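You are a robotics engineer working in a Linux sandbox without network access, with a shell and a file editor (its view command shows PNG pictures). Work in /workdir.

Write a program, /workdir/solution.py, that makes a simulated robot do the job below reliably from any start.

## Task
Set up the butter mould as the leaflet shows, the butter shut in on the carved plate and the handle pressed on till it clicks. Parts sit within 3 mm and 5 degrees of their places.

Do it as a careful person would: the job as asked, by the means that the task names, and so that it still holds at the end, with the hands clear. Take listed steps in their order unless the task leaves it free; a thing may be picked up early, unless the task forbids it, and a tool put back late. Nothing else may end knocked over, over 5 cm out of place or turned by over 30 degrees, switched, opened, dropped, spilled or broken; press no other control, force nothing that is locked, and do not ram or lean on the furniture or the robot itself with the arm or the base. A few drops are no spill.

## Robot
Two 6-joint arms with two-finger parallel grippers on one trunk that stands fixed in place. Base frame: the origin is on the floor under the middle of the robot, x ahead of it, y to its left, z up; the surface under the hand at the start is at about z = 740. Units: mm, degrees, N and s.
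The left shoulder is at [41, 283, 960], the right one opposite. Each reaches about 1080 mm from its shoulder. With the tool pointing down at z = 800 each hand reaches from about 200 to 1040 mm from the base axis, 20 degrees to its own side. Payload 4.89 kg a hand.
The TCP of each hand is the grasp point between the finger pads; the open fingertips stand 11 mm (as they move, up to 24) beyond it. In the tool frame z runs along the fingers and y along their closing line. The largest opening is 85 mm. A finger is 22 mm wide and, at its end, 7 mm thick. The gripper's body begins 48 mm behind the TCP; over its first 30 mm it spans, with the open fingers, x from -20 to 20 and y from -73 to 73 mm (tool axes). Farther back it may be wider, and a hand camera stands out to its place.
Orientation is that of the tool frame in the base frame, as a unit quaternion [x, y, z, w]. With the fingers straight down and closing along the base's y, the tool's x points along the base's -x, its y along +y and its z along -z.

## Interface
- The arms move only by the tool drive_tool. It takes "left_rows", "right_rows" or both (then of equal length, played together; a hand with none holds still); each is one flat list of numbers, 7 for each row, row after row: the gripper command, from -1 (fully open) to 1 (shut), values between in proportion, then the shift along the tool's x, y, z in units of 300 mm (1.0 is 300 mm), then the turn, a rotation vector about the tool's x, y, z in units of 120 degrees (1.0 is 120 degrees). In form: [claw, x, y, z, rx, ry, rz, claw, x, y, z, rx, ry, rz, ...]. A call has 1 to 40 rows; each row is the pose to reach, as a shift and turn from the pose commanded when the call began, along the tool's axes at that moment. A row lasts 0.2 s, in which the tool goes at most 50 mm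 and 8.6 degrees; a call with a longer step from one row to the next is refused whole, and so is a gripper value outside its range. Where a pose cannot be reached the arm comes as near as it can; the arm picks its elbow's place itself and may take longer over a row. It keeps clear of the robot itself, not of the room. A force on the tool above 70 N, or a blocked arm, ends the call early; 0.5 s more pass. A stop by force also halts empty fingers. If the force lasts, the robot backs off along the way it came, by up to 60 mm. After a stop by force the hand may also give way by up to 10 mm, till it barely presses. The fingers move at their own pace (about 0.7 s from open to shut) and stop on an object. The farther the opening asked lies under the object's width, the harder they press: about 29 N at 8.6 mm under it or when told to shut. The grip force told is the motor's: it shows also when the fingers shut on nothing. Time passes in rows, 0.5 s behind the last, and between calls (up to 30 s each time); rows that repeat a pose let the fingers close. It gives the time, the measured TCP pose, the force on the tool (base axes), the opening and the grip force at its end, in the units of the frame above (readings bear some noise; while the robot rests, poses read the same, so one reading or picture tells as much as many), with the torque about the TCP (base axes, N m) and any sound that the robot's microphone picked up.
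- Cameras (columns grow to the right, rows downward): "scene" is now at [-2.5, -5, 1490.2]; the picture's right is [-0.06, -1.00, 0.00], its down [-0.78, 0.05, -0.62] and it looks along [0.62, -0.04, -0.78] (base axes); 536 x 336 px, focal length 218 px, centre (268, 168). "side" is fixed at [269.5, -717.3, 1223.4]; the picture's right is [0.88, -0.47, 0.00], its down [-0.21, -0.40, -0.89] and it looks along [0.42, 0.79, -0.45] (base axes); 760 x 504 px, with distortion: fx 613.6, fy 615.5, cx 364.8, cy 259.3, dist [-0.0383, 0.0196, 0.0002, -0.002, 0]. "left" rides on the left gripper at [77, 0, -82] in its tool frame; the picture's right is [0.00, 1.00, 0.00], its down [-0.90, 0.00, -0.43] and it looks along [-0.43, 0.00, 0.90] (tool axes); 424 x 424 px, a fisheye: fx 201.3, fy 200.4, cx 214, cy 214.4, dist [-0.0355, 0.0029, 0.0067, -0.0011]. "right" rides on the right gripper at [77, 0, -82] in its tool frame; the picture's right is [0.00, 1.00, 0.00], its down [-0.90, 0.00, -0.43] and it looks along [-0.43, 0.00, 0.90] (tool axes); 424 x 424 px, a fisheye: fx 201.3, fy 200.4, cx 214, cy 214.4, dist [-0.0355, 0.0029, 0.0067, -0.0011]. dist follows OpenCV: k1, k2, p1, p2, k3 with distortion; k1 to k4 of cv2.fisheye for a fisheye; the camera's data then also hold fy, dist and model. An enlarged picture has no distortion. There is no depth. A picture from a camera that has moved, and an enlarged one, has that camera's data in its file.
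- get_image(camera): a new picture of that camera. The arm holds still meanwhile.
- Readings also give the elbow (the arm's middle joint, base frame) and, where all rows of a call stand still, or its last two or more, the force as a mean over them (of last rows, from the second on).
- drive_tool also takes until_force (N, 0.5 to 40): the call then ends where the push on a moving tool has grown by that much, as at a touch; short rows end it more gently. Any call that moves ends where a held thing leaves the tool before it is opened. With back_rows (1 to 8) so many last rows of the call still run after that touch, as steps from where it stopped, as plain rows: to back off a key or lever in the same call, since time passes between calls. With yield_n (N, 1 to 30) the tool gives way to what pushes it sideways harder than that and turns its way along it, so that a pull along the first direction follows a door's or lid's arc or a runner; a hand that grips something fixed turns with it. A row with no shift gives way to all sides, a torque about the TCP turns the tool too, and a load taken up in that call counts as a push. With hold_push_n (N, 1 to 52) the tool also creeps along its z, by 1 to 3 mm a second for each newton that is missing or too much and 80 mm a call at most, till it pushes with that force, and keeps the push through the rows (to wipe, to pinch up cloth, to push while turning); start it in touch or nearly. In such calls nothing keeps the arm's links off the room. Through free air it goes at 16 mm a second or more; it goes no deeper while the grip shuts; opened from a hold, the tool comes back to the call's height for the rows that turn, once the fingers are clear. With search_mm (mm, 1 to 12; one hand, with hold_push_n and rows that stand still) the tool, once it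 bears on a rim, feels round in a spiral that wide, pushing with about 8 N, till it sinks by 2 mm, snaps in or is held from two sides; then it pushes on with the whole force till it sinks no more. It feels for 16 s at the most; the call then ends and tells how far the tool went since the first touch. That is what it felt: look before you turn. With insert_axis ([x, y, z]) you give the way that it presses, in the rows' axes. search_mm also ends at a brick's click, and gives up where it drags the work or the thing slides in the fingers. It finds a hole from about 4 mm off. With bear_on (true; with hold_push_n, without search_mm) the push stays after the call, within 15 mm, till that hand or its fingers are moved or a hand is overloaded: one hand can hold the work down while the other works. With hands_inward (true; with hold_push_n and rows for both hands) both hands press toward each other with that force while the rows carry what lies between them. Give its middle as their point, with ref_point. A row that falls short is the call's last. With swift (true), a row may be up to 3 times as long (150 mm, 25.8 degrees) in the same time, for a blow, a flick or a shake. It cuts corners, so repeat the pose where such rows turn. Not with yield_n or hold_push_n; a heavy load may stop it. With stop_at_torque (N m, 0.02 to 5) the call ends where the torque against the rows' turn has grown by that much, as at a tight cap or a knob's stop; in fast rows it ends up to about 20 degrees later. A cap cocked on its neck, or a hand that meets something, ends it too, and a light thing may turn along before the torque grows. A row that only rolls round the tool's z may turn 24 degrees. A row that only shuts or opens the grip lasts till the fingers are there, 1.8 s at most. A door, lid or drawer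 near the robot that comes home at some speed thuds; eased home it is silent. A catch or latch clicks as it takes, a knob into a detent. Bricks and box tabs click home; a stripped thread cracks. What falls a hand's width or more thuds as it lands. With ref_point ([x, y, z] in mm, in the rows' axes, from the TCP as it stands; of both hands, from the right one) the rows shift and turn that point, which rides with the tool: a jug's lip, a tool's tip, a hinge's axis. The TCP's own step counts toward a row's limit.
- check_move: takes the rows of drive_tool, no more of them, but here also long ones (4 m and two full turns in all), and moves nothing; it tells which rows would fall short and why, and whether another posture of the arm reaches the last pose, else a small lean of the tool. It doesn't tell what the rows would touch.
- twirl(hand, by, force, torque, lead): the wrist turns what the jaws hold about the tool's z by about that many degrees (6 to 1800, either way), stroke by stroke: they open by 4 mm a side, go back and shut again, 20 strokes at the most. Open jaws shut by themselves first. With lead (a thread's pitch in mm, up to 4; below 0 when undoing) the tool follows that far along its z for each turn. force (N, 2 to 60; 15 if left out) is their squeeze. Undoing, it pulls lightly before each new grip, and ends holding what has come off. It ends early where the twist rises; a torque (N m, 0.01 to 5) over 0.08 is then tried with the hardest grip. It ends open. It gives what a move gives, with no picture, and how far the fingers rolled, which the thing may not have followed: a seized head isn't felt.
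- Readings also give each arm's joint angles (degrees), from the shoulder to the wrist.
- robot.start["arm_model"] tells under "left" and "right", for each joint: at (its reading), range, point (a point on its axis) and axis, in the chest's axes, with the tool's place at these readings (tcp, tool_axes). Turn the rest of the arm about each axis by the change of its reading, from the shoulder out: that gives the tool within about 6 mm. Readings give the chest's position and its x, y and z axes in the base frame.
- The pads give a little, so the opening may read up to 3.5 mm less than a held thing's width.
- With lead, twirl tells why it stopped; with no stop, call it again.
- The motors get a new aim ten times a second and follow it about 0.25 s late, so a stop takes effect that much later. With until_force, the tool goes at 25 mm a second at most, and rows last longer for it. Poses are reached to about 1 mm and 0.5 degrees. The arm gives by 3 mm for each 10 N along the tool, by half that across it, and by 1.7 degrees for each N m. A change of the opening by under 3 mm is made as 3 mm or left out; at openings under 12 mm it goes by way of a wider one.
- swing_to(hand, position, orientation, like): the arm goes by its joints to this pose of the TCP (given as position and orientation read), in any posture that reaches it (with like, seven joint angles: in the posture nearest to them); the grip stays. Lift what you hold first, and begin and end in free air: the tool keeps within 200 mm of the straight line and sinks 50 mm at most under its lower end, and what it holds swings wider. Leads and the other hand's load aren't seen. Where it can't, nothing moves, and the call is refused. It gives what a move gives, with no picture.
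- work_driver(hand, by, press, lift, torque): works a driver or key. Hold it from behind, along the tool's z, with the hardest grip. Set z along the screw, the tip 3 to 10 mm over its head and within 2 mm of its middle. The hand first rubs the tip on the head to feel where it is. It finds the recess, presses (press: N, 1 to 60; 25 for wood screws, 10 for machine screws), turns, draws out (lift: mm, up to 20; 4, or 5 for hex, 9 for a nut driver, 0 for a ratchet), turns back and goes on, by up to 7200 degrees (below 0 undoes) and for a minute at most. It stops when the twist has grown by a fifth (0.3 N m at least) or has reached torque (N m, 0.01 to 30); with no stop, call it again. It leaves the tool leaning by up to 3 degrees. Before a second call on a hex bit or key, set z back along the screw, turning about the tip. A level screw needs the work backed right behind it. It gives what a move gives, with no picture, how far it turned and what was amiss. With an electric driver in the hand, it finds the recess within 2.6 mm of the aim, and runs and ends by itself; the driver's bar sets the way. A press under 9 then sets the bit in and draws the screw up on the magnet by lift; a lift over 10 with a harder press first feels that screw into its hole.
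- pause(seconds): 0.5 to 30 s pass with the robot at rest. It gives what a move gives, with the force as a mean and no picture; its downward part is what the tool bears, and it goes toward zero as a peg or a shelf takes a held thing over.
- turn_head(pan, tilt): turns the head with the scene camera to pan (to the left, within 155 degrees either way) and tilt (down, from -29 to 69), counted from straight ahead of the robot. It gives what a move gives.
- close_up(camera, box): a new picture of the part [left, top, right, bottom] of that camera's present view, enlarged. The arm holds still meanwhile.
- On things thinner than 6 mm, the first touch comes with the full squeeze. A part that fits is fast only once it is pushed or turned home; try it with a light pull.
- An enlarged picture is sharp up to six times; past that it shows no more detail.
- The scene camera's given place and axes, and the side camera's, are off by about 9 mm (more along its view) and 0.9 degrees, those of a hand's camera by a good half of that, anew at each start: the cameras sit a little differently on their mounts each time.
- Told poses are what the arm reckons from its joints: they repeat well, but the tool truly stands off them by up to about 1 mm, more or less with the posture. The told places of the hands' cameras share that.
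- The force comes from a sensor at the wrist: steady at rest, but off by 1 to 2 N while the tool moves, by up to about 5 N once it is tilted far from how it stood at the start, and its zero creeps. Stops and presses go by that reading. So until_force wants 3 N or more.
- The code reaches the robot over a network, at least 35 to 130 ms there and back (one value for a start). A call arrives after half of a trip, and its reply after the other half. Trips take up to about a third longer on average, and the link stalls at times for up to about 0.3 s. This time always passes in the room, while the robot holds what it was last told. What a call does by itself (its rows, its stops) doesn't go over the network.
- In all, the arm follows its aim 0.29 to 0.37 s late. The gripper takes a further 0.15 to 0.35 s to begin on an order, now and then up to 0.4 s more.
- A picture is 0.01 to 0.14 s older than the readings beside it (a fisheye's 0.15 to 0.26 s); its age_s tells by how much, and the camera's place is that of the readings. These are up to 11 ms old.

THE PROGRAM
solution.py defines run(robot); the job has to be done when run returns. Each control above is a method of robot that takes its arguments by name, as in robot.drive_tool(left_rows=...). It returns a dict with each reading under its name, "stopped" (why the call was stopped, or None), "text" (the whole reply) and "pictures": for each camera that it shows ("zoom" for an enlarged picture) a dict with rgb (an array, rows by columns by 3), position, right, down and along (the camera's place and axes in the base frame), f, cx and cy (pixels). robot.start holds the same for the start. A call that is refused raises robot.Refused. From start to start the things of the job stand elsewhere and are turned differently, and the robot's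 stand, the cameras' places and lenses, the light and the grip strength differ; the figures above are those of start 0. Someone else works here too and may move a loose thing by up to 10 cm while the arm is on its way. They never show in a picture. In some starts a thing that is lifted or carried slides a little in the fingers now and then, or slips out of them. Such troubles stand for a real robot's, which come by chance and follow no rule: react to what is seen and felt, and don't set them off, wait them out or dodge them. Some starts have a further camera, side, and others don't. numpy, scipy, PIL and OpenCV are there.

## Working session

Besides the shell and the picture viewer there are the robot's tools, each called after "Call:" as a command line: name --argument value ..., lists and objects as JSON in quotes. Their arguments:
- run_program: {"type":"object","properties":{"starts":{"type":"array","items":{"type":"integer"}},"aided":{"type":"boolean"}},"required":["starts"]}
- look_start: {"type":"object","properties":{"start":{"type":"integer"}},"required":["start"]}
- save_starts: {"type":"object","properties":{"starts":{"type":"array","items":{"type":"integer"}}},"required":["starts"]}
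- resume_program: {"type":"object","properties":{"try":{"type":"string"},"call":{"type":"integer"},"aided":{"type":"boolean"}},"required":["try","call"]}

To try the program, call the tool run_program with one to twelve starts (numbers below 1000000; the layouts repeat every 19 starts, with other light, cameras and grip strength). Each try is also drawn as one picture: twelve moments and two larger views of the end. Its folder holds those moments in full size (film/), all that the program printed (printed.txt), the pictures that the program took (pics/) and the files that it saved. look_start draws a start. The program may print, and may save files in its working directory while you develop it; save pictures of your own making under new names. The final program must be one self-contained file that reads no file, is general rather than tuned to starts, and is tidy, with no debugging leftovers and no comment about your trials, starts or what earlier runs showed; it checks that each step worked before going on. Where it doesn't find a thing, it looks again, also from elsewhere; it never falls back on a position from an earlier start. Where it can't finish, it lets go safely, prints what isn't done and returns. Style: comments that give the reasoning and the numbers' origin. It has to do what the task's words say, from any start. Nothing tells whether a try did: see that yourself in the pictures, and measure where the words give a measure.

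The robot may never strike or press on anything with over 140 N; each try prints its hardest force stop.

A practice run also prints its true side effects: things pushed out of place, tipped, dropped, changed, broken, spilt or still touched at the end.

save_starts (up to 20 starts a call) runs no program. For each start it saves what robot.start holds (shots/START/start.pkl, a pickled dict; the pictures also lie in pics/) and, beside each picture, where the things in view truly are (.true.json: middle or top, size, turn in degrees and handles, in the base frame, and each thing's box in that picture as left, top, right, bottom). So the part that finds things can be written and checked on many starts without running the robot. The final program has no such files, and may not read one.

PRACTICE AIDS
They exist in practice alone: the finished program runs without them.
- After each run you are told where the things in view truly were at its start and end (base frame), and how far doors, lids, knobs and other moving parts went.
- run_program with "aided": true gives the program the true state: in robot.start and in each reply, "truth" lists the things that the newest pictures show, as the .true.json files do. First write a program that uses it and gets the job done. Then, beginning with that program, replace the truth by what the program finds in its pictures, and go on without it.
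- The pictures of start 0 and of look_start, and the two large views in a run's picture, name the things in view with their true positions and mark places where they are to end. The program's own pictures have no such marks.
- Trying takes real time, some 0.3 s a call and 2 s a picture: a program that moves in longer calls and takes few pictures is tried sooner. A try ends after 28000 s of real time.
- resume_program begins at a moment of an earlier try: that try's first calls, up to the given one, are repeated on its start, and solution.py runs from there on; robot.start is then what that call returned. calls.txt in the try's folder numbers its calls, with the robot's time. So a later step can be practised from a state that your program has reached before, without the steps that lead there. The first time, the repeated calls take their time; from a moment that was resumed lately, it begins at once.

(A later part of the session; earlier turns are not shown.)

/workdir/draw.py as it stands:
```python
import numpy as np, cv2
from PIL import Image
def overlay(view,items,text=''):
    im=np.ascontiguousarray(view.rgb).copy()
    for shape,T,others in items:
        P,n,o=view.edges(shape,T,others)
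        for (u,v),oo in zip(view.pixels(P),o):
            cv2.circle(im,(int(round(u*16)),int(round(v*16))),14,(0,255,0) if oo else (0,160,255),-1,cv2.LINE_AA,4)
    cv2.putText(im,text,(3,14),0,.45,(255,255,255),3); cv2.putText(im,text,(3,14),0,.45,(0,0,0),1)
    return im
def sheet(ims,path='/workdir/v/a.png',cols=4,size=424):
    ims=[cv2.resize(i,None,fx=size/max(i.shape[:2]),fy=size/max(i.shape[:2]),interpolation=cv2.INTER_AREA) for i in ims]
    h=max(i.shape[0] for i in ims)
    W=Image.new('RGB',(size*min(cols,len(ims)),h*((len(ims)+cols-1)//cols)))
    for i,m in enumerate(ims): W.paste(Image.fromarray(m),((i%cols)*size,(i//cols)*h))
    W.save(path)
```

```bash
cd /workdir && cat src/c_vision.py
```

```text
# ---------------------------------------------------------------- pictures and model fitting

def camera_axes(picture):
    axes = np.array([picture["right"], picture["down"], picture["along"]]).T
    return Rotation.from_matrix(axes).as_matrix()


def project(lens, camera, points):
    """Pixels of base-frame points, for a plain or a fisheye lens; far outside for those behind it."""
    x, y, z = (points @ axis - camera[:3, 3] @ axis for axis in camera[:3, :3].T)
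    if lens.get("model") == "fisheye":
        radius = np.hypot(x, y) + 1e-9
        theta = np.arctan2(radius, z)
        scale = theta * np.polyval(np.r_[lens["dist"][::-1], 1], theta ** 2) / radius
    else:
        scale = 1 / np.maximum(z, 1e-3)
    return np.stack([x * scale * lens["f"] + lens["cx"], y * scale * lens.get("fy", lens["f"]) + lens["cy"]], -1)


def sample(image, pixels, how=cv2.INTER_LINEAR):
    return cv2.remap(image, pixels.astype(np.float32), None, how, borderMode=cv2.BORDER_REPLICATE)


def blur(image, sigma):
    return cv2.GaussianBlur(image, (0, 0), sigma)


def contrast_image(rgb):
    """Brightness and two colour ratios; shadows leave the ratios alone, so real edges count more."""
    r, g, b = cv2.split(blur(rgb.astype(np.float32), 0.8))
    light = (r + g + b) / 3
    gain = 150 / (light + 30)
    return cv2.merge([light, blur((r - g) * gain, 0.6) * 1.5, blur(((r + g) / 2 - b) * gain, 0.6)])


def edge_field(image, sigma, floor):
    """Edge direction as (cos, sin) of its doubled angle; the length saturates above this contrast."""
    smooth = blur(image, sigma)
    gx, gy = (cv2.Sobel(smooth, -1, dx, 1 - dx, scale=sigma / 8) for dx in (1, 0))
    xx, yy, xy = dot(gx, gx), dot(gy, gy), dot(gx, gy)
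    return cv2.merge([xx - yy, 2 * xy]) / (xx + yy + floor ** 2)[..., None]


class View:
    """An undistorted picture, the place of its camera, the hand that was in it, and its white."""

    def __init__(self, picture, camera, hand=(), white=None):
        self.lens, self.camera, self.hand = picture, camera, list(hand)
        self.rgb = picture["rgb"]
        self.white = np.percentile(self.rgb, 98) if white is None else white
        self.image = contrast_image(self.rgb)
        self.fields, self.tints = {}, {}

    @property
    def eye(self):
        return self.camera[:3, 3]

    def pixels(self, points):
        return project(self.lens, self.camera, points)

    def inside(self, pixels, margin=3):
        (height, width), u, v = self.rgb.shape[:2], pixels[..., 0], pixels[..., 1]
        return (u > margin) & (v > margin) & (u < width - 1 - margin) & (v < height - 1 - margin)

    def scale(self, point):
        """Pixels to the mm at this point."""
        return self.lens["f"] / max(20.0, (point - self.eye) @ self.camera[:3, 2])

    def field(self, sigma):
        sigma = float(np.clip(round(sigma), 1, 6))
        if sigma not in self.fields:
            self.fields[sigma] = edge_field(self.image, sigma, 2.5)
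        return self.fields[sigma]

    def tint(self, colour):
        """How well each pixel matches the colour, from 0 to 1."""
        if colour not in self.tints:
            r, g, b = cv2.split(np.log(blur(self.rgb.astype(np.float32), 1.0) / self.white + 0.01))
            miss = sum(((value - np.clip(value, *span)) / slack) ** 2
                       for value, span, slack in zip((r - g, b - g, g), colour, (0.05, 0.09, 0.25)))
            self.tints[colour] = np.exp(-miss).astype(np.float32)
        return self.tints[colour]

    def only(self, colour):
        """The same view with no edges but those about this colour."""
        view = copy.copy(self)
        view.image, view.fields = cv2.merge([100 * self.tint(colour)] * 3), {}
        return view

    @cached_property
    def rays(self):
        """For each pixel, how far it looks to the right and down."""
        rows, columns = np.indices(self.rgb.shape[:2], np.float32)
        return np.float32([columns - self.lens["cx"], rows - self.lens["cy"]]) / np.float32(self.lens["f"])

    @cached_property
    def unhindered(self):
        """1 for the pixels that look past the hand."""
        rays = cv2.resize(np.dstack([*self.rays, np.ones_like(self.rays[0])]), (50, 50))
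        free = ~hidden(self.hand, apply(self.camera, 300 * rays.reshape(-1, 3)), self.eye, 1.0)
        return cv2.resize(free.reshape(50, 50).astype(np.float32), self.rgb.shape[1::-1])

    def shows(self, points, others=()):
        """Which of the points are in the picture and not hidden."""
        return (self.inside(self.pixels(points)) & ~hidden(others, points, self.eye, -0.5)
                & ~hidden(self.hand, points, self.eye, 1.0))

    def edges(self, shape, T, others=()):
        """The shape's edge samples that show: points, their normals in the picture, which are outline."""
        s = shape.samples
        points = apply(T, s[:, :3])
        along, n1, n2 = (s[:, i:i + 3] @ T[:3, :3].T for i in (3, 6, 9))
        ray = unit(self.eye - points)
        f1, f2 = dot(n1, ray), dot(n2, ray)
        outline = (f1 > 0) != (f2 > 0)
        # A crease beside a face seen at a glancing angle merges with the outline next to it.
        keep = outline | ((np.minimum(f1, f2) > 0.2) & (s[:, 13] == 0))
        # A rounded edge shows where the ray grazes it, or as a crease half way round it.
        graze = unit(np.cross(along, ray))
        out = np.where(outline[:, None], graze * np.sign(dot(graze, n1 + n2))[:, None], unit(n1 + n2))
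        points += s[:, 12:13] * (out - n1 - n2)
        keep &= self.inside(self.pixels(points))
        points, along, out, outline = points[keep], along[keep], out[keep], outline[keep]
        keep = self.shows(points, others) & ~hidden([(shape, T)], points + 1.3 * out, self.eye, 0)
        points = points[keep]
        tangent = unit(self.pixels(points + along[keep]) - self.pixels(points))
        return points, tangent[:, ::-1] * (-1, 1), outline[keep]

    def find_edges(self, pixels, normals, reach):
        """Offset (pixels) and contrast of the best edge within reach across each expected one."""
        step = max(0.5, reach / 24)
        offsets = np.arange(-np.ceil(reach / step) - 2, np.ceil(reach / step) + 2.5) * step
        line = pixels[:, None] + offsets[:, None] * normals[:, None]
        tangent = normals[:, None, ::-1] * (-1, 1)
        profile = sum(sample(self.image, line + k * tangent) for k in (-3, -1.5, 0, 1.5, 3)) / 5
        slope = np.linalg.norm(profile[:, 2:] - profile[:, :-2], axis=2) / (2 * step)
        before, here, after = slope[:, :-2], slope[:, 1:-1], slope[:, 2:]
        offsets = offsets[2:-2]
        merit = np.sqrt(here) * np.exp(-(offsets / reach) ** 2) * ((here >= before) & (here > after))
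        best = np.arange(len(pixels)), merit.argmax(1)
        a, b, c = before[best], here[best], after[best]
        vertex = np.clip(0.5 * (a - c) / np.minimum(a - 2 * b + c, -1e-6), -1, 1)
        return offsets[best[1]] + vertex * step, b * (merit[best] > 0)

    def misfit(self, shape, T, others, reach):
        """For each edge sample: point, gradient, offset (mm) to the edge seen, weight, outline or not.

        The gradient tells how the offset shrinks as the point moves."""
        points, normals, outline = self.edges(shape, T, others)
        if not len(points):
            return points, points, *np.zeros((2, 0)), outline
        pixels, scale = self.pixels(points), self.scale(T[:3, 3])
        offset, contrast = self.find_edges(pixels, normals, max(2.0, reach * scale))
        gradient = np.stack([dot(self.pixels(points + 0.1 * axis) - pixels, normals)
                             for axis in np.eye(3)], 1) / (0.1 * scale)
        # Grain and wood figure give slopes of 1 to 2 levels a pixel, a true edge 3 and far more.
        weight = np.clip((contrast - 1) / 2, 0, 1)
        return points, gradient, offset / scale, weight, outline


def robust(offset, weight, outline, reach):
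    """Least-squares weights: creases are less exact than outlines, and far offsets are other edges."""
    return weight * np.where(outline, 1, 0.3) / (1 + (offset / (0.3 * reach)) ** 2) ** 2


def edge_scores(views, shape, T, others, moves, sigma):
    """For each small move (shift and rotation vector in base axes), how well the edges match the blurred pictures'."""
    total, count = np.zeros(len(moves)), 0.0
    for view in views:
        points, normals, outline = view.edges(shape, T, others)
        if len(points):
            thin = slice(None, None, 1 + len(points) // 120)
            points, (nx, ny), weight = points[thin], normals[thin].T, np.where(outline[thin], 1, 0.4)
            pixels = view.pixels(points + moves[:, None, :3] + np.cross(moves[:, None, 3:], points - T[:3, 3]))
            found = sample(view.field(sigma * view.scale(T[:3, 3])), pixels)
            total += (dot(found, np.c_[nx * nx - ny * ny, 2 * nx * ny]) * view.inside(pixels)) @ weight
            count += weight.sum()
    return total / (count + 5)


def slide(views, shape, T, others, directions, reach, step=2.0):
    """Tries all shifts along two directions; gives the best edge score and its pose."""
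    span = np.arange(-reach, reach + 0.1, step)
    shifts = grid(span, span) @ np.array(directions)
    scores = edge_scores(views, shape, T, others, np.c_[shifts, 0 * shifts], 0.4 * step)
    scores -= 0.05 * np.linalg.norm(shifts, axis=1) / reach
    return scores.max(), moved(T, shifts[scores.argmax()])


def home_in(views, shape, T, others):
    """Betters a rough pose: tries moves at random, each round about the best of the round before."""
    chance, spread = np.random.default_rng(0), np.diag(np.r_[4, 4, 5, np.radians([8, 8, 8])] ** 2)
    for sigma in (2.0, 1.5, 1.2, 1.0, 0.8):
        moves = chance.multivariate_normal(np.zeros(6), spread, 600)
        best = moves[np.argsort(edge_scores(views, shape, T, others, moves, sigma))[-20:]]
        move, spread = best.mean(0), np.cov(best.T) + 0.1 * spread
        T = pose(T[:3, 3] + move[:3], twist(move)[:3, :3] @ T[:3, :3])
    return T


def evidence(views, shape, T, others=(), within=0.7):
    """The share of the outline that lies on picture edges, and a count of all edges for and against."""
    found, outlined, count = 0.0, 0, 0.0
    for view in views:
        _, _, offset, weight, outline = view.misfit(shape, T, others, 2 * within)
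        miss = np.abs(offset) / max(within, 1 / view.scale(T[:3, 3]))
        found, outlined = found + weight[outline & (miss < 1)].sum(), outlined + outline.sum()
        count += (1.7 * weight * np.exp(-miss ** 2) - 0.7) @ np.where(outline, 1, 0.5)
    return found / max(outlined, 15), count


def support(views, shape, T, others=(), within=0.7):
    return evidence(views, shape, T, others, within)[0]


def colour_match(views, kind, T, others=()):
    """How well the colour where the part should show is its own, from 0 to 1."""
    points, values = apply(T, kind.shape.core), []
    for view in views:
        shown = points[view.shows(points, others)]
        if len(shown):
            values += list(sample(view.tint(kind.colour), view.pixels(shown)[None])[0])
    return sum(values) / max(len(values), 5)


def certainty(views, kind, T, others):
    """Up to 1.3; under 0.85 the part is not there. Gloss and shade can spoil the colour, so it counts less."""
    return support(views, kind.shape, T, others) + 0.3 * colour_match(views, kind, T, others)


def fit(views, shape, T, others=(), freedom=(20, 20, 20, 20, 20, 20), reach=5.0, axes=None):
    """Draws the shape onto the pictures' edges (Gauss-Newton) and gives its pose.

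    freedom: the expected errors of T along and about its own or the given axes, in mm and degrees."""
    basis = np.kron(np.eye(2), np.eye(3) if axes is None else T[:3, :3].T @ axes)
    stiffness = basis / np.r_[freedom[:3], np.radians(freedom[3:])] ** 2 @ basis.T
    start = T
    for reach in np.geomspace(reach, 1.0, 9):
        H, b = stiffness.copy(), -stiffness @ untwist(inv(start) @ T)
        for view in views:
            points, gradient, offset, weight, outline = view.misfit(shape, T, others, reach)
            gradient = gradient @ T[:3, :3]
            J = np.c_[gradient, np.cross(into(T, points), gradient)]
            weighted = J.T * robust(offset, weight, outline, reach) / (0.6 * reach) ** 2
            H, b = H + weighted @ J, b + weighted @ offset
        T = T @ twist(np.linalg.solve(H, b))
    return T


def fit_mount(views, slab):
    """Finds how a hand camera sits on its mount, and the level slab's pose, from views of the slab."""
    told, masks = [view.camera for view in views], [view.only(WHITE) for view in views]
    # Expected errors: 5 mm (10 along the view) and 0.6 degrees for the mount; the slab is level.
    stiffness = np.diag(1 / np.r_[5, 5, 10, [0.01] * 3, 30, 30, 30, 1e-5, 1e-5, 0.2] ** 2)
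    x = np.zeros(12)
    for reach in np.r_[np.geomspace(45, 1, 18), 1]:
        H, b = stiffness.copy(), -stiffness @ x
        T = slab @ twist(x[6:])
        # From afar the edges of the racks would pass for the slab's, so at first only white counts.
        for view, camera in zip(masks if reach > 5 else views, told):
            view.camera = camera @ twist(x[:6])
            points, gradient, offset, weight, outline = view.misfit(SLAB, T, (), reach)
            J = []
            for frame, sign in ((view.camera, -1), (T, 1)):
                local = sign * gradient @ frame[:3, :3]
                J += [local, np.cross(into(frame, points), local)]
            J = np.hstack(J)
            weighted = J.T * robust(offset, weight, outline, reach) / (0.6 * reach) ** 2
            H, b = H + weighted @ J, b + weighted @ offset
        x += np.linalg.solve(H, b)
    return twist(x[:6]), slab @ twist(x[6:])


# ---------------------------------------------------------------- searching pictures for a part

STOREY = 38 / 3     # mm; the tops of table, board, racks and slab are about this far above each other
CELLS = 2
CELL = STOREY / CELLS


def buried(things, points):
    """How deep each point lies in any of these things, and not in a groove or slot of theirs."""
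    hollows = [(HOLLOWS[shape], T) for shape, T in things if shape in HOLLOWS]
    return np.minimum(depth_in(things, points), -depth_in(hollows, points))


class Lattice:
    """What several views tell of each point of a block of space: edges by their direction, and colour."""

    def __init__(self, views, others, corner, size):
        self.views, self.size, self.known, self.count = [], size, {}, 0
        # z runs slowest, so that a shift of the whole lattice is a slice of its flat array.
        layer = corner + CELL * grid([0], np.arange(size[1]), np.arange(size[0]))[:, ::-1]
        self.taken = np.ravel([buried(others, layer + z * CELL * Z) > CELL for z in range(size[2])])
        for view in views:
            free, scale = view.unhindered, view.scale(layer.mean(0) + 30 * Z)
            pixels = np.array([view.pixels(layer + z * CELL * Z) for z in range(size[2])], np.float32)
            seen = (sample(free, pixels) > 0.5) & view.inside(pixels)
            # The edges of what is known already would pass for those of the part that is sought.
            fresh = np.ones_like(free)
            for shape, T in others:
                for pixel in view.pixels(view.edges(shape, T, [thing for thing in others if thing[0] is not shape])[0]):
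                    cv2.circle(fresh, np.round(pixel).astype(int), round(2.5 * scale), 0, -1)
            self.count += seen.astype(np.float32)
            self.views.append((view, np.where(seen[..., None], pixels + 0.5, -1).astype(np.int16),
                               view.field(scale) * fresh[..., None], 2 * round(0.6 * CELL * scale) + 1))

    def agreed(self, images, chance):
        """Up to 100 where all views that see a point show a thing there; below 0 where few do."""
        total = sum(cv2.remap(image, pixels, None, cv2.INTER_NEAREST)
                    for image, (_, pixels, _, _) in zip(images, self.views))
        share = total / np.maximum(self.count, 1)
        return (50 * (share ** 2 - chance) * np.minimum(self.count, 2)).astype(np.int16).ravel()

    def colour(self, colour):
        """A part can't be inside another thing, however much the leaflet's drawings look like it."""
        return np.where(self.taken, np.int16(-300), self.agreed([view.tint(colour) for view, *_ in self.views], 0.5))

    def edges(self, directions):
        """For each direction, the edges that run about that way."""
        keys = np.round(2.4 * directions / np.abs(directions).max(1, keepdims=True)).astype(int)
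        keys = [max(tuple(a), tuple(b)) for a, b in zip(keys.tolist(), (-keys).tolist())]
        for key in set(keys) - set(self.known):
            images = []
            for view, _, field, spread in self.views:
                x, y, z = np.float32(key @ view.camera[:3, :3])
                u, v = x - view.rays[0] * z, y - view.rays[1] * z
                match = (field[..., 0] * (v * v - u * u) - field[..., 1] * 2 * u * v) / (u * u + v * v + 1e-6)
                images.append(cv2.dilate(np.maximum(match, 0), np.ones((spread, spread))))
            self.known[key] = self.agreed(images, 0.2)
        return [self.known[key] for key in keys]

    def index(self, points):
        """Where in the flat arrays these offsets from the corner lie."""
        return (np.round(points / CELL).astype(int) @ (1, self.size[0], self.size[0] * self.size[1])).tolist()


@cache
def attitudes(kind, tilt):
    """The ways that a part can be turned up to this tilt, in steps that move its ends by two cells."""
    step = min(15, np.degrees(2 * CELL / np.linalg.norm(kind.shape.points, axis=1).max()))
    angles = [(yaw, -rise, roll) for rise in np.linspace(0, 90, round(90 / step) + 1)
              for roll in ([0] if kind.round else range(0, 360, 15))
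              for yaw in np.arange(0, 360 if rise else 180, step / max(np.cos(np.radians(rise)), 0.01))]
    turns = Rotation.from_euler("ZYX", angles, degrees=True).as_matrix()
    if kind.round:
        return np.vstack([turns @ turn(Y, 90), turns @ turn(Y, -90)])
    return turns[turns[:, 2, 2] > np.cos(np.radians(tilt)) - 1e-6]


def candidates(views, kind, others, foot, radius, levels=1, tilt=180):
    """Rough poses of a part, the likeliest first. Its lowest point is within the radius of the foot,
    on that level or one of the next higher ones."""
    shape, turns = kind.shape, attitudes(kind, tilt)
    half, span = int(np.linalg.norm(shape.points, axis=1).max() / CELL) + 1, 2 * int(radius / CELL) + 1
    width, height = span + 2 * half, int(np.ptp(turns[:, 2] @ shape.hull.T, axis=1).max() / CELL) + 2
    corner = foot - CELL * (width // 2) * (X + Y)
    lattice = Lattice(views, others, corner, (width, width, CELLS * levels + height))
    colour, eye = lattice.colour(kind.colour), unit(np.mean([view.eye for view in views], 0) - foot)
    # Each sample stands for about 7 mm of edge, and the colour counts as much as 140 mm of it.
    samples = shape.samples[np.diff(np.cumsum(shape.lengths) // 7, prepend=0) > 0]
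    points, along, n1, n2 = (samples[:, i:i + 3] for i in (0, 3, 6, 9))
    directions, which = np.unique(np.round(along, 3), axis=0, return_inverse=True)
    core, found = shape.core[np.linspace(0, len(shape.core) - 1, 20).astype(int)], []
    for R in turns:
        f1, f2 = n1 @ (eye @ R), n2 @ (eye @ R)
        shown = (np.maximum(f1, f2) > 0.1) & (np.abs(along @ (eye @ R)) < 0.95)
        shown &= (samples[:, 13] == 0) | (np.minimum(f1, f2) < 0.1)
        middle = np.array([half * CELL, half * CELL, -(shape.hull @ R[2]).min()])
        edges = lattice.edges(directions @ R.T)
        score = np.zeros((levels, span * width), np.int16)
        for channel, at in zip([edges[i] for i in which[shown]] + [colour] * len(core),
                               lattice.index(np.vstack([points[shown], core]) @ R.T + middle)):
            score += channel[at:at + CELLS * levels * width ** 2].reshape(levels, -1)[:, :span * width]
        score = score.reshape(levels, span, width)[..., :span]
        level, y, x = np.unravel_index(score.argmax(), score.shape)
        found.append((score[level, y, x], pose(corner + middle + CELL * np.array([x, y, CELLS * level]), R)))
    taken = []
    for _, T in sorted(found, key=lambda pair: -pair[0]):
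        if not any(kind.alike(T, U, 12, 20) for U in taken):
            taken.append(T)
            yield T


def sticks_in(shape, T, others, slack=4.5):
    """Whether the part would run through something."""
    return (np.mean(buried(others, apply(T, shape.core)) > slack / 2) > 0.08
            or buried(others, apply(T, shape.points)).max() > slack)


def would_rest(shape, T, others, slack=4.5):
    """Whether the part's centre of mass is over what it touches."""
    points, centre = apply(T, shape.points), apply(T, shape.core.mean(0))
    touching = points[depth_in(others, points) > -slack, :2].astype(np.float32)
    return len(touching) > 0 and cv2.pointPolygonTest(cv2.convexHull(touching), centre[:2], True) > -slack


def best_views(views, point, count=3):
    """The views that show this point largest."""
    showing = [view for view in views if view.inside(view.pixels(point), 25) and view.shows(point[None])[0]]
    return sorted(showing, key=lambda view: -view.scale(point))[:count]


def locate(views, kind, guesses, others):
    """Fits the part at the first guesses; gives the poses that the pictures bear out, the best first."""
    shape, found, enough = kind.shape, [], 40
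    for tried, T in enumerate(T for T in itertools.islice(guesses, 300) if not sticks_in(shape, T, others, 10)):
        near = best_views(views, T[:3, 3])
        T = fit(near, shape, home_in(near, shape, T, others), others, reach=3)
        (share, count), colour = evidence(near, shape, T, others), colour_match(near, kind, T, others)
        if share + 0.3 * colour > 0.75 and colour > 0.3 and not sticks_in(shape, T, others):
            # It may lean on something that has itself been moved, so a want of support is no veto.
            found.append((count * share * colour * (1 if would_rest(shape, T, others) else 0.6), T))
            # A part fitted the wrong way up can have 80 % of its outline on edges, but hardly 90.
            enough = min(enough, 4 if share > 0.9 and count > 120 else 24)
        if tried >= enough:
            break
    ranked = [T for _, T in sorted(found, key=lambda pair: -pair[0])]
    return [T for i, T in enumerate(ranked) if all(np.linalg.norm((T - U)[:3, 3]) > 20 for U in ranked[:i])]
```

```bash
cd /workdir; ls; ls runs 2>/dev/null | tail -30; cat t35.py; cat ed.py
```

```text
__pycache__
build.py
cal_left_cam.pkl
cal_left_tool.pkl
cal_right_cam.pkl
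cal_right_tool.pkl
calls.py
chk.py
dev.py
devrun.py
draw.py
e1.py
ed.py
exp1.py
exp2.py
exp3.py
exp4.py
exp5.py
exp6.py
exp7.py
exp8.py
harness.py
load.py
pics
runs
shots
solution.py
src
src_v1
src_v2
src_v3
src_v4
src_v5
start0
t1.py
t10.py
t11.py
t12.py
t13.py
t14.py
t15.py
t16.py
t17.py
t18.py
t19.py
t2.py
t20.py
t21.py
t22.py
t23.py
t24.py
t25.py
t26.py
t27.py
t28.py
t29.py
t3.py
t30.py
t31.py
t32.py
t33.py
t34.py
t35.py
t36.py
t37.py
t4.py
t5.py
t6.py
t7.py
t8.py
t9.py
v
vis0.py
027_start37
027_start6
029_start22
029_start23
029_start24
029_start28
029_start32
029_start33
030_start16
030_start2
030_start23
030_start29
030_start32
030_start33
031_start45
031_start48
031_start49
031_start50
031_start53
031_start55
032_start51
032_start54
032_start56
032_start59
032_start62
032_start68
033_start22
033_start23
033_start56
033_start59
exec(open('load.py').read())
r=rec('032_start51'); j=job_at(r,83); vs=views_at(r,79,81,83); p=j.parts[1]; p.T=None
print([fmt(q.T) for q in j.parts])
nb=j.parts[2]
others=j.things(nb)
T0=nb.T; near=best_views(vs,T0[:3,3])
print('old',certainty(near,nb.kind,T0,others))
T=fit(near,SIDE,home_in(near,SIDE,T0,others),others,reach=3); print(fmt(T),certainty(near,nb.kind,T,others),evidence(near,SIDE,T,others))
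others=j.things(p)
best=None
for tilt in (45,55,65):
    G=pose((777,161,784),turn(Z,88)@turn(X,-tilt)); 
    U=fit(near,SIDE,home_in(near,SIDE,G,[]),[],reach=3); print(tilt,fmt(U),certainty(near,p.kind,U,[]),evidence(near,SIDE,U,[]),'with others',evidence(near,SIDE,U,others),sticks_in(SIDE,U,others),buried(others,apply(U,SIDE.points)).max())
    if best is None or certainty(near,p.kind,U,[])>certainty(near,p.kind,best,[]): best=U
for upd in (0,1):
    if upd: nb.T=T
    others=j.things(p); centre=np.array([811.5,59,740.])
    for i,C in enumerate(itertools.islice(candidates(vs,p.kind,others,centre,150,LEVELS),300)):
        if i<6 or p.kind.alike(C,best,20,30): print(upd,i,fmt(C),sticks_in(SIDE,C,others,10),p.kind.alike(C,best,20,30))
    print([fmt(x) for x in j.search(p,vs,centre,150,[])])
pickle.dump((T,best),open('/tmp/51.pkl','wb'))
def sub(f,a,b):
    import glob
    f=glob.glob('/workdir/src/%s*'%f)[0] if len(f)==1 else f
    s=open(f).read(); assert s.count(a)==1,(f,a,s.count(a)); open(f,'w').write(s.replace(a,b))
```

```bash
cd /workdir && for r in 031_start45 031_start48 031_start50 031_start53 031_start55 032_start54 032_start56 032_start59 032_start68; do echo $r; grep -h astray runs/$r/log.txt | cut -c1-420; grep -h "inspect butter True seat" runs/$r/log.txt | cut -c1-120; done; cat t12.py; cat load.py
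```

```text
031_start45
177   328 astray ['seat[-0.2 -0.1 -0.3 -0.3 -0.5 0.4]', 'seat[-0.2 0.2 -0.4 0.3 0.0 0.0]', 'seat[-0.4 0.3 -0.5 0.5 -0.0 -0.0]', 'seat[0.3 -0.0 -0.5 -0.1 0.0 0.0]', 'seat[0.0 -0.4 -0.5 0.1 -0.0 -179.6]'] cpu 1
296   533 astray ['seat[-0.2 -0.1 -0.3 -0.3 -0.5 0.4]', 'seat[-0.2 -0.3 -0.5 0.3 -0.1 0.1]', 'seat[-0.3 -0.0 -0.7 0.2 0.0 0.1]', 'seat[0.7 -0.1 -0.8 0.1 0.1 -0.1]', 'seat[0.4 -0.1 -0.7 -0.1 -0.0 -179.9]', 'seat[0.1 0.3 -0.4 0.8 0.5 0.2]', 'seat[-0.4 -0.2 -1.3 1.5 1.1 179.7]', 'seat[0.6 0.3 -0.6 0.2 -0.1 160.8]'] cpu 1
211   387 inspect butter True seat[0.1 0.3 -0.4 0.8 0.5 0.2] {'sup': 0.97} cpu 1
031_start48
176   342 astray ['seat[0.3 -0.2 -0.3 -0.9 0.3 -0.2]', 'seat[-0.2 -0.3 -0.5 0.2 -0.2 0.1]', 'seat[-0.1 0.1 -0.6 0.6 -0.2 0.0]', 'seat[0.7 -0.3 -0.8 0.1 -0.1 180.0]', 'seat[0.3 0.1 -0.7 -0.2 -0.0 179.9]'] cpu 1
273   510 astray ['seat[0.3 -0.2 -0.3 -0.9 0.3 -0.2]', 'seat[0.3 0.1 -0.5 0.1 -0.1 0.2]', 'seat[0.5 0.3 -0.7 0.1 0.1 0.2]', 'seat[0.3 0.8 -0.6 -0.0 -0.1 179.6]', 'seat[-0.4 0.8 -0.7 -0.8 0.0 179.8]', 'seat[-0.2 0.4 0.3 -3.0 -0.6 -179.8]', 'seat[0.2 -0.5 -1.2 -0.4 -0.1 -0.4]', 'seat[0.5 0.2 -0.5 0.3 0.2 -160.5]'] cpu 1
210   402 inspect butter True seat[-0.2 0.4 0.3 -3.0 -0.6 -179.8] {'sup': 1.0} cpu 0
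031_start50
176   347 astray ['seat[0.1 -0.6 -0.4 -1.2 0.7 -0.3]', 'seat[-0.1 -0.2 -0.4 -0.2 -0.1 -0.0]', 'seat[-0.4 0.2 -0.6 0.3 -0.1 -0.1]', 'seat[0.2 -0.4 -0.7 0.1 -0.1 -179.8]', 'seat[0.3 0.1 -0.8 -0.1 0.1 -179.7]'] cpu 1
274   517 astray ['seat[0.1 -0.6 -0.4 -1.2 0.7 -0.3]', 'seat[-0.1 -0.1 -0.4 -0.2 -0.1 -0.1]', 'seat[-0.4 0.2 -0.6 -0.1 -0.0 -0.1]', 'seat[-0.0 -0.6 -0.5 -0.1 -0.2 -179.8]', 'seat[0.2 -0.0 -0.7 -0.0 0.2 -179.8]', 'seat[-1.0 1.0 -0.3 0.2 -0.6 -1.0]', 'seat[0.1 -0.3 -1.1 0.4 0.1 -179.9]', 'seat[0.4 0.1 -0.4 -0.1 0.4 139.9]'] cpu 1
210   409 inspect butter True seat[-1.0 1.0 -0.3 0.2 -0.6 -1.0] {'sup': 0.88} cpu 0
031_start53
177   336 astray ['seat[0.2 -0.3 -0.3 -0.8 -0.4 0.4]', 'seat[-0.0 0.3 -0.6 -0.3 -0.1 0.1]', 'seat[-0.2 0.3 -0.6 0.3 -0.1 0.2]', 'seat[-0.3 0.0 -0.5 -0.0 -0.1 -179.8]', 'seat[-0.7 0.3 -0.8 -0.2 -0.2 -179.9]'] cpu 1
319   596 astray ['seat[0.2 -0.3 -0.3 -0.8 -0.4 0.4]', 'seat[0.1 -1.3 -0.4 1.2 -0.2 0.1]', 'seat[-0.2 -0.6 -0.5 -0.3 0.1 0.1]', 'seat[1.1 0.1 -0.7 0.0 -0.2 179.9]', 'seat[0.9 0.4 -0.6 0.1 -0.2 -179.9]', 'seat[0.1 -0.6 -0.3 -178.9 0.0 -179.5]', 'seat[-0.2 -0.7 -1.1 0.1 -0.3 0.2]', 'seat[0.8 -0.2 -0.4 0.0 0.0 62.6]'] cpu 1
256   492 inspect butter True seat[0.1 -0.6 -0.3 -178.9 0.0 -179.5] {'sup': 0.74} cpu 1
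031_start55
177   335 astray ['seat[-0.1 -0.7 -0.5 0.0 -0.6 0.2]', 'seat[-0.3 0.3 -0.5 0.3 -0.0 0.3]', 'seat[-0.3 -0.0 -0.7 0.7 -0.0 0.0]', 'seat[0.1 0.1 -0.7 -0.3 0.0 -179.8]', 'seat[0.1 -0.4 -1.0 0.1 -0.1 0.4]'] cpu 1
316   591 astray ['seat[-0.1 -0.7 -0.5 0.0 -0.6 0.2]', 'seat[-0.1 0.1 -0.7 0.4 -0.3 0.3]', 'seat[-0.1 -0.2 -0.7 0.5 -0.1 0.1]', 'seat[0.3 0.1 -1.3 -0.5 0.2 -180.0]', 'seat[0.3 -0.1 -1.2 0.1 -0.1 0.2]', 'seat[0.2 0.2 -0.2 -1.4 -0.4 179.9]', 'seat[-0.3 -0.1 -1.3 -0.8 -0.4 0.1]', 'seat[0.4 -0.2 -0.8 0.1 0.2 143.4]'] cpu 1
210   391 inspect butter True seat[0.2 0.2 -0.2 -1.4 -0.4 179.9] {'sup': 0.99} cpu 1
032_start54
221   408 astray ['seat[0.2 -0.6 -0.3 -1.0 0.7 -0.1]', 'seat[0.3 0.0 -0.3 -0.2 -0.1 -0.1]', 'seat[0.1 0.0 -0.4 0.3 -0.0 -0.2]', 'seat[0.0 0.1 -0.4 0.1 -0.3 179.7]', 'seat[-0.1 0.0 -0.5 -0.0 -0.1 -179.8]'] cpu 1
316   563 astray ['seat[0.2 -0.6 -0.3 -1.0 0.7 -0.1]', 'seat[0.2 -0.3 -0.4 -0.1 -0.1 -0.1]', 'seat[0.1 0.1 -0.6 0.2 0.0 -0.2]', 'seat[0.0 0.1 -0.6 0.0 -0.1 179.8]', 'seat[0.1 0.0 -0.5 0.1 -0.1 -179.8]', 'seat[-0.1 1.5 -0.5 0.1 -1.0 179.7]', 'seat[0.5 -0.5 -1.0 0.9 -0.1 -179.6]', 'seat[0.7 0.4 -0.2 0.0 0.1 126.8]'] cpu 1
253   461 inspect butter True seat[-0.1 1.5 -0.5 0.1 -1.0 179.7] {'sup': 0.92} cpu 0
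032_start56
176   326 astray ['seat[0.1 -0.4 -0.4 -1.4 0.1 0.3]', 'seat[-0.2 -0.1 -0.3 0.1 -0.2 0.1]', 'seat[-0.2 0.3 -0.6 0.3 0.0 0.1]', 'seat[-0.0 -0.2 -0.7 0.2 0.0 -179.9]', 'seat[0.0 0.0 -0.6 -0.1 -0.0 -179.7]'] cpu 1
301   545 astray ['seat[0.1 -0.4 -0.4 -1.4 0.1 0.3]', 'seat[0.6 -1.0 -0.0 1.4 -0.2 0.2]', 'seat[0.6 -0.8 -0.4 1.2 0.0 0.0]', 'seat[0.9 0.6 -0.4 0.1 -0.0 180.0]', 'seat[0.8 1.0 -0.3 0.2 -0.1 -180.0]', 'seat[2.3 0.8 -0.4 1.2 -0.2 0.4]', 'seat[-0.1 -2.0 -1.0 1.6 0.3 -179.9]', 'seat[2.3 0.1 -0.3 -0.0 0.4 138.4]'] cpu 1
209   382 inspect butter True seat[2.3 0.8 -0.4 1.2 -0.2 0.4] {'sup': 1.0} cpu 0
032_start59
176   320 astray ['seat[0.1 -0.6 -0.4 -1.2 -0.2 0.1]', 'seat[-0.3 0.4 -0.6 0.9 -0.0 -0.2]', 'seat[0.0 0.3 -0.8 0.8 0.1 -0.1]', 'seat[-0.2 0.1 -0.9 -0.2 -0.2 0.0]', 'seat[0.2 -0.3 -1.0 0.0 0.1 0.2]'] cpu 0
297   526 astray ['seat[0.1 -0.6 -0.4 -1.2 -0.2 0.1]', 'seat[-0.6 -0.1 -0.5 1.2 0.1 -0.0]', 'seat[-0.6 0.2 -0.7 0.5 0.2 -0.2]', 'seat[0.4 -0.9 -1.1 -0.0 -0.2 -0.1]', 'seat[0.6 -0.2 -1.1 -0.0 0.2 0.2]', 'seat[-2.3 -1.2 -0.3 0.4 -0.1 0.5]', 'seat[-0.2 -1.4 -1.2 -0.2 -0.2 179.8]', 'seat[1.5 -0.4 -0.8 -0.1 0.1 165.6]'] cpu 1
210   379 inspect butter True seat[-2.3 -1.2 -0.3 0.4 -0.1 0.5] {'sup': 0.92} cpu 1
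032_start68
243   471 astray ['seat[-0.3 -0.1 -0.3 -0.6 -0.6 0.6]', 'seat[-0.3 -0.4 -0.3 -0.2 -0.2 0.1]', 'seat[0.4 0.3 -0.4 0.3 0.2 -0.1]', 'seat[0.1 -0.2 -0.7 0.1 -0.1 179.9]', 'seat[0.0 0.1 -0.8 0.1 -0.1 -179.9]'] cpu 1
339   629 astray ['seat[-0.3 -0.1 -0.3 -0.6 -0.6 0.6]', 'seat[-0.1 -0.1 -0.1 -0.3 -0.1 0.2]', 'seat[0.6 0.6 -0.8 0.4 -0.4 0.1]', 'seat[-0.1 0.2 -0.4 -0.1 -0.1 179.9]', 'seat[-0.5 -0.0 -0.1 -0.1 -0.0 -179.9]', 'seat[0.6 -0.6 -0.2 -1.4 -0.3 -179.5]', 'seat[0.8 -0.5 -0.7 -0.9 -0.3 0.0]', 'seat[0.7 0.9 0.1 0.0 0.4 139.7]'] cpu 1
276   526 inspect butter True seat[0.6 -0.6 -0.2 -1.4 -0.3 -179.5] {'sup': 0.92} cpu 0
# offline planner test on true layouts
exec(open('load.py').read())
class R: pass
def true_pose(t,kind):
    return pose(t['centre'],turn(Z,t['yaw'])@turn(Y,t['tilt'] if kind.round else 0))
def mkjob(s):
    r=R(); r.start=pickle.load(open(f'shots/{s}/start.pkl','rb')); j=Job(r); tr=truth(s)
    j.furnish(pose(np.array(tr['grooved marble slab']['centre'])+13*Z))
    j.fixed.update({rack: j.fixed[BOARD] @ T for rack, T in RACKS.items()})
    for p,sl in zip(j.parts[1:5],SLOTS): p.T=j.fixed[BOARD]@sl
    for p in j.parts:
        if p.T is None: p.T=true_pose(tr[NAMES[p.kind.name]],p.kind)
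    return j,tr
def solve(j,p,verbose=True):
    for k in range(5):
        t0=time.time(); pl=j.planner(p); t=next(pl.transfers(j.hands_for(p.T[:3,3])),None)
        if t is None: print('   ',p.kind.name,'NO PLAN',eul(p.T),round(time.time()-t0)); return
        g=next(pl.goals(t.hand,t.to_seat,t.up,t.held,t.width,t.pick)); pl_=g@inv(t.held)
        if verbose or not t.to_seat or angle(t.pick[:3,2],-Z)>10: print('   ',p.kind.name,t.hand.name,'seat' if t.to_seat else 'to %s up %s'%((g-j.slab)[:2,3].round(),t.up),'roll',t.roll,'w',t.width,t.opening,'lean %.0f>%.0f yaw %.0f>%.0f'%(angle(t.pick[:3,2],-Z),angle(pl_[:3,2],-Z),yaw_of(t.pick),yaw_of(pl_)),'held',t.held[:3,3].round(),'%.0fs'%(time.time()-t0))
        p.T=g
        if t.to_seat: return
if __name__=='__main__':
  for s in map(int,sys.argv[2:]):
    j,tr=mkjob(s); print(s)
    for p in j.parts:
        solve(j,p,sys.argv[1]=='v'); p.T=j.slab@p.seat; p.done=True
import pickle,time,glob,sys
for f in sorted(glob.glob('/workdir/src/*.py')): exec(open(f).read())
from draw import *
np.set_printoptions(precision=2,suppress=True,linewidth=200)
def eul(T): return np.r_[T[:3,3],Rotation.from_matrix(T[:3,:3]).as_euler('xyz',degrees=True)]
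def rec(n): return pickle.load(open(sorted(glob.glob(f'/workdir/runs/{n}*/rec.pkl'))[0],'rb'))
def mview(r,m): return View(r['log'][m['call']-1][2]['pictures']['zoom'],m['camera'],[(gripper(round(m['gap']),False),m['tool'])],m['white'])
import json
def truth(s):
    d={}
    for f in glob.glob(f'/workdir/shots/{s%19}/pics/*.true.json'):
        j=json.load(open(f)); j=j if isinstance(j,list) else j.get('things',j)
        for t in j: d[t['name']]=t
    return d
NAMES={'carved plate':'carved plate','long side':'long mould side','short end':'short mould end','butter':'cold butter pat','presser':'mould presser','handle':'presser handle'}
def offline_job(r):
    j=Job.__new__(Job); j.parts=[Part(k,s) for k,s in STEPS]; j.busy=None
    j.furnish([m for m in r['marks'] if m['tag']=='state'][0]['slab'])
    return j
def job_at(r,call):
    j=offline_job(r); st=[m for m in r['marks'] if m['tag']=='state'][0]; j.fixed[BOARD],j.fixed[LEAFLET]=st['fixed']
    j.fixed.update({rack: j.fixed[BOARD] @ T for rack, T in RACKS.items()})
    m=[m for m in r['marks'] if m.get('call')==call][0]
    for p,T in zip(j.parts,m['parts']): p.T=T
    j.slab=j.fixed[SLAB]=m['slab']
    return j
def views_at(r,*calls): return [mview(r,m) for m in r['marks'] if m.get('call') in calls]
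def fmt(T): return 'None' if T is None else '['+' '.join('%.1f'%v for v in eul(T))+']'
```

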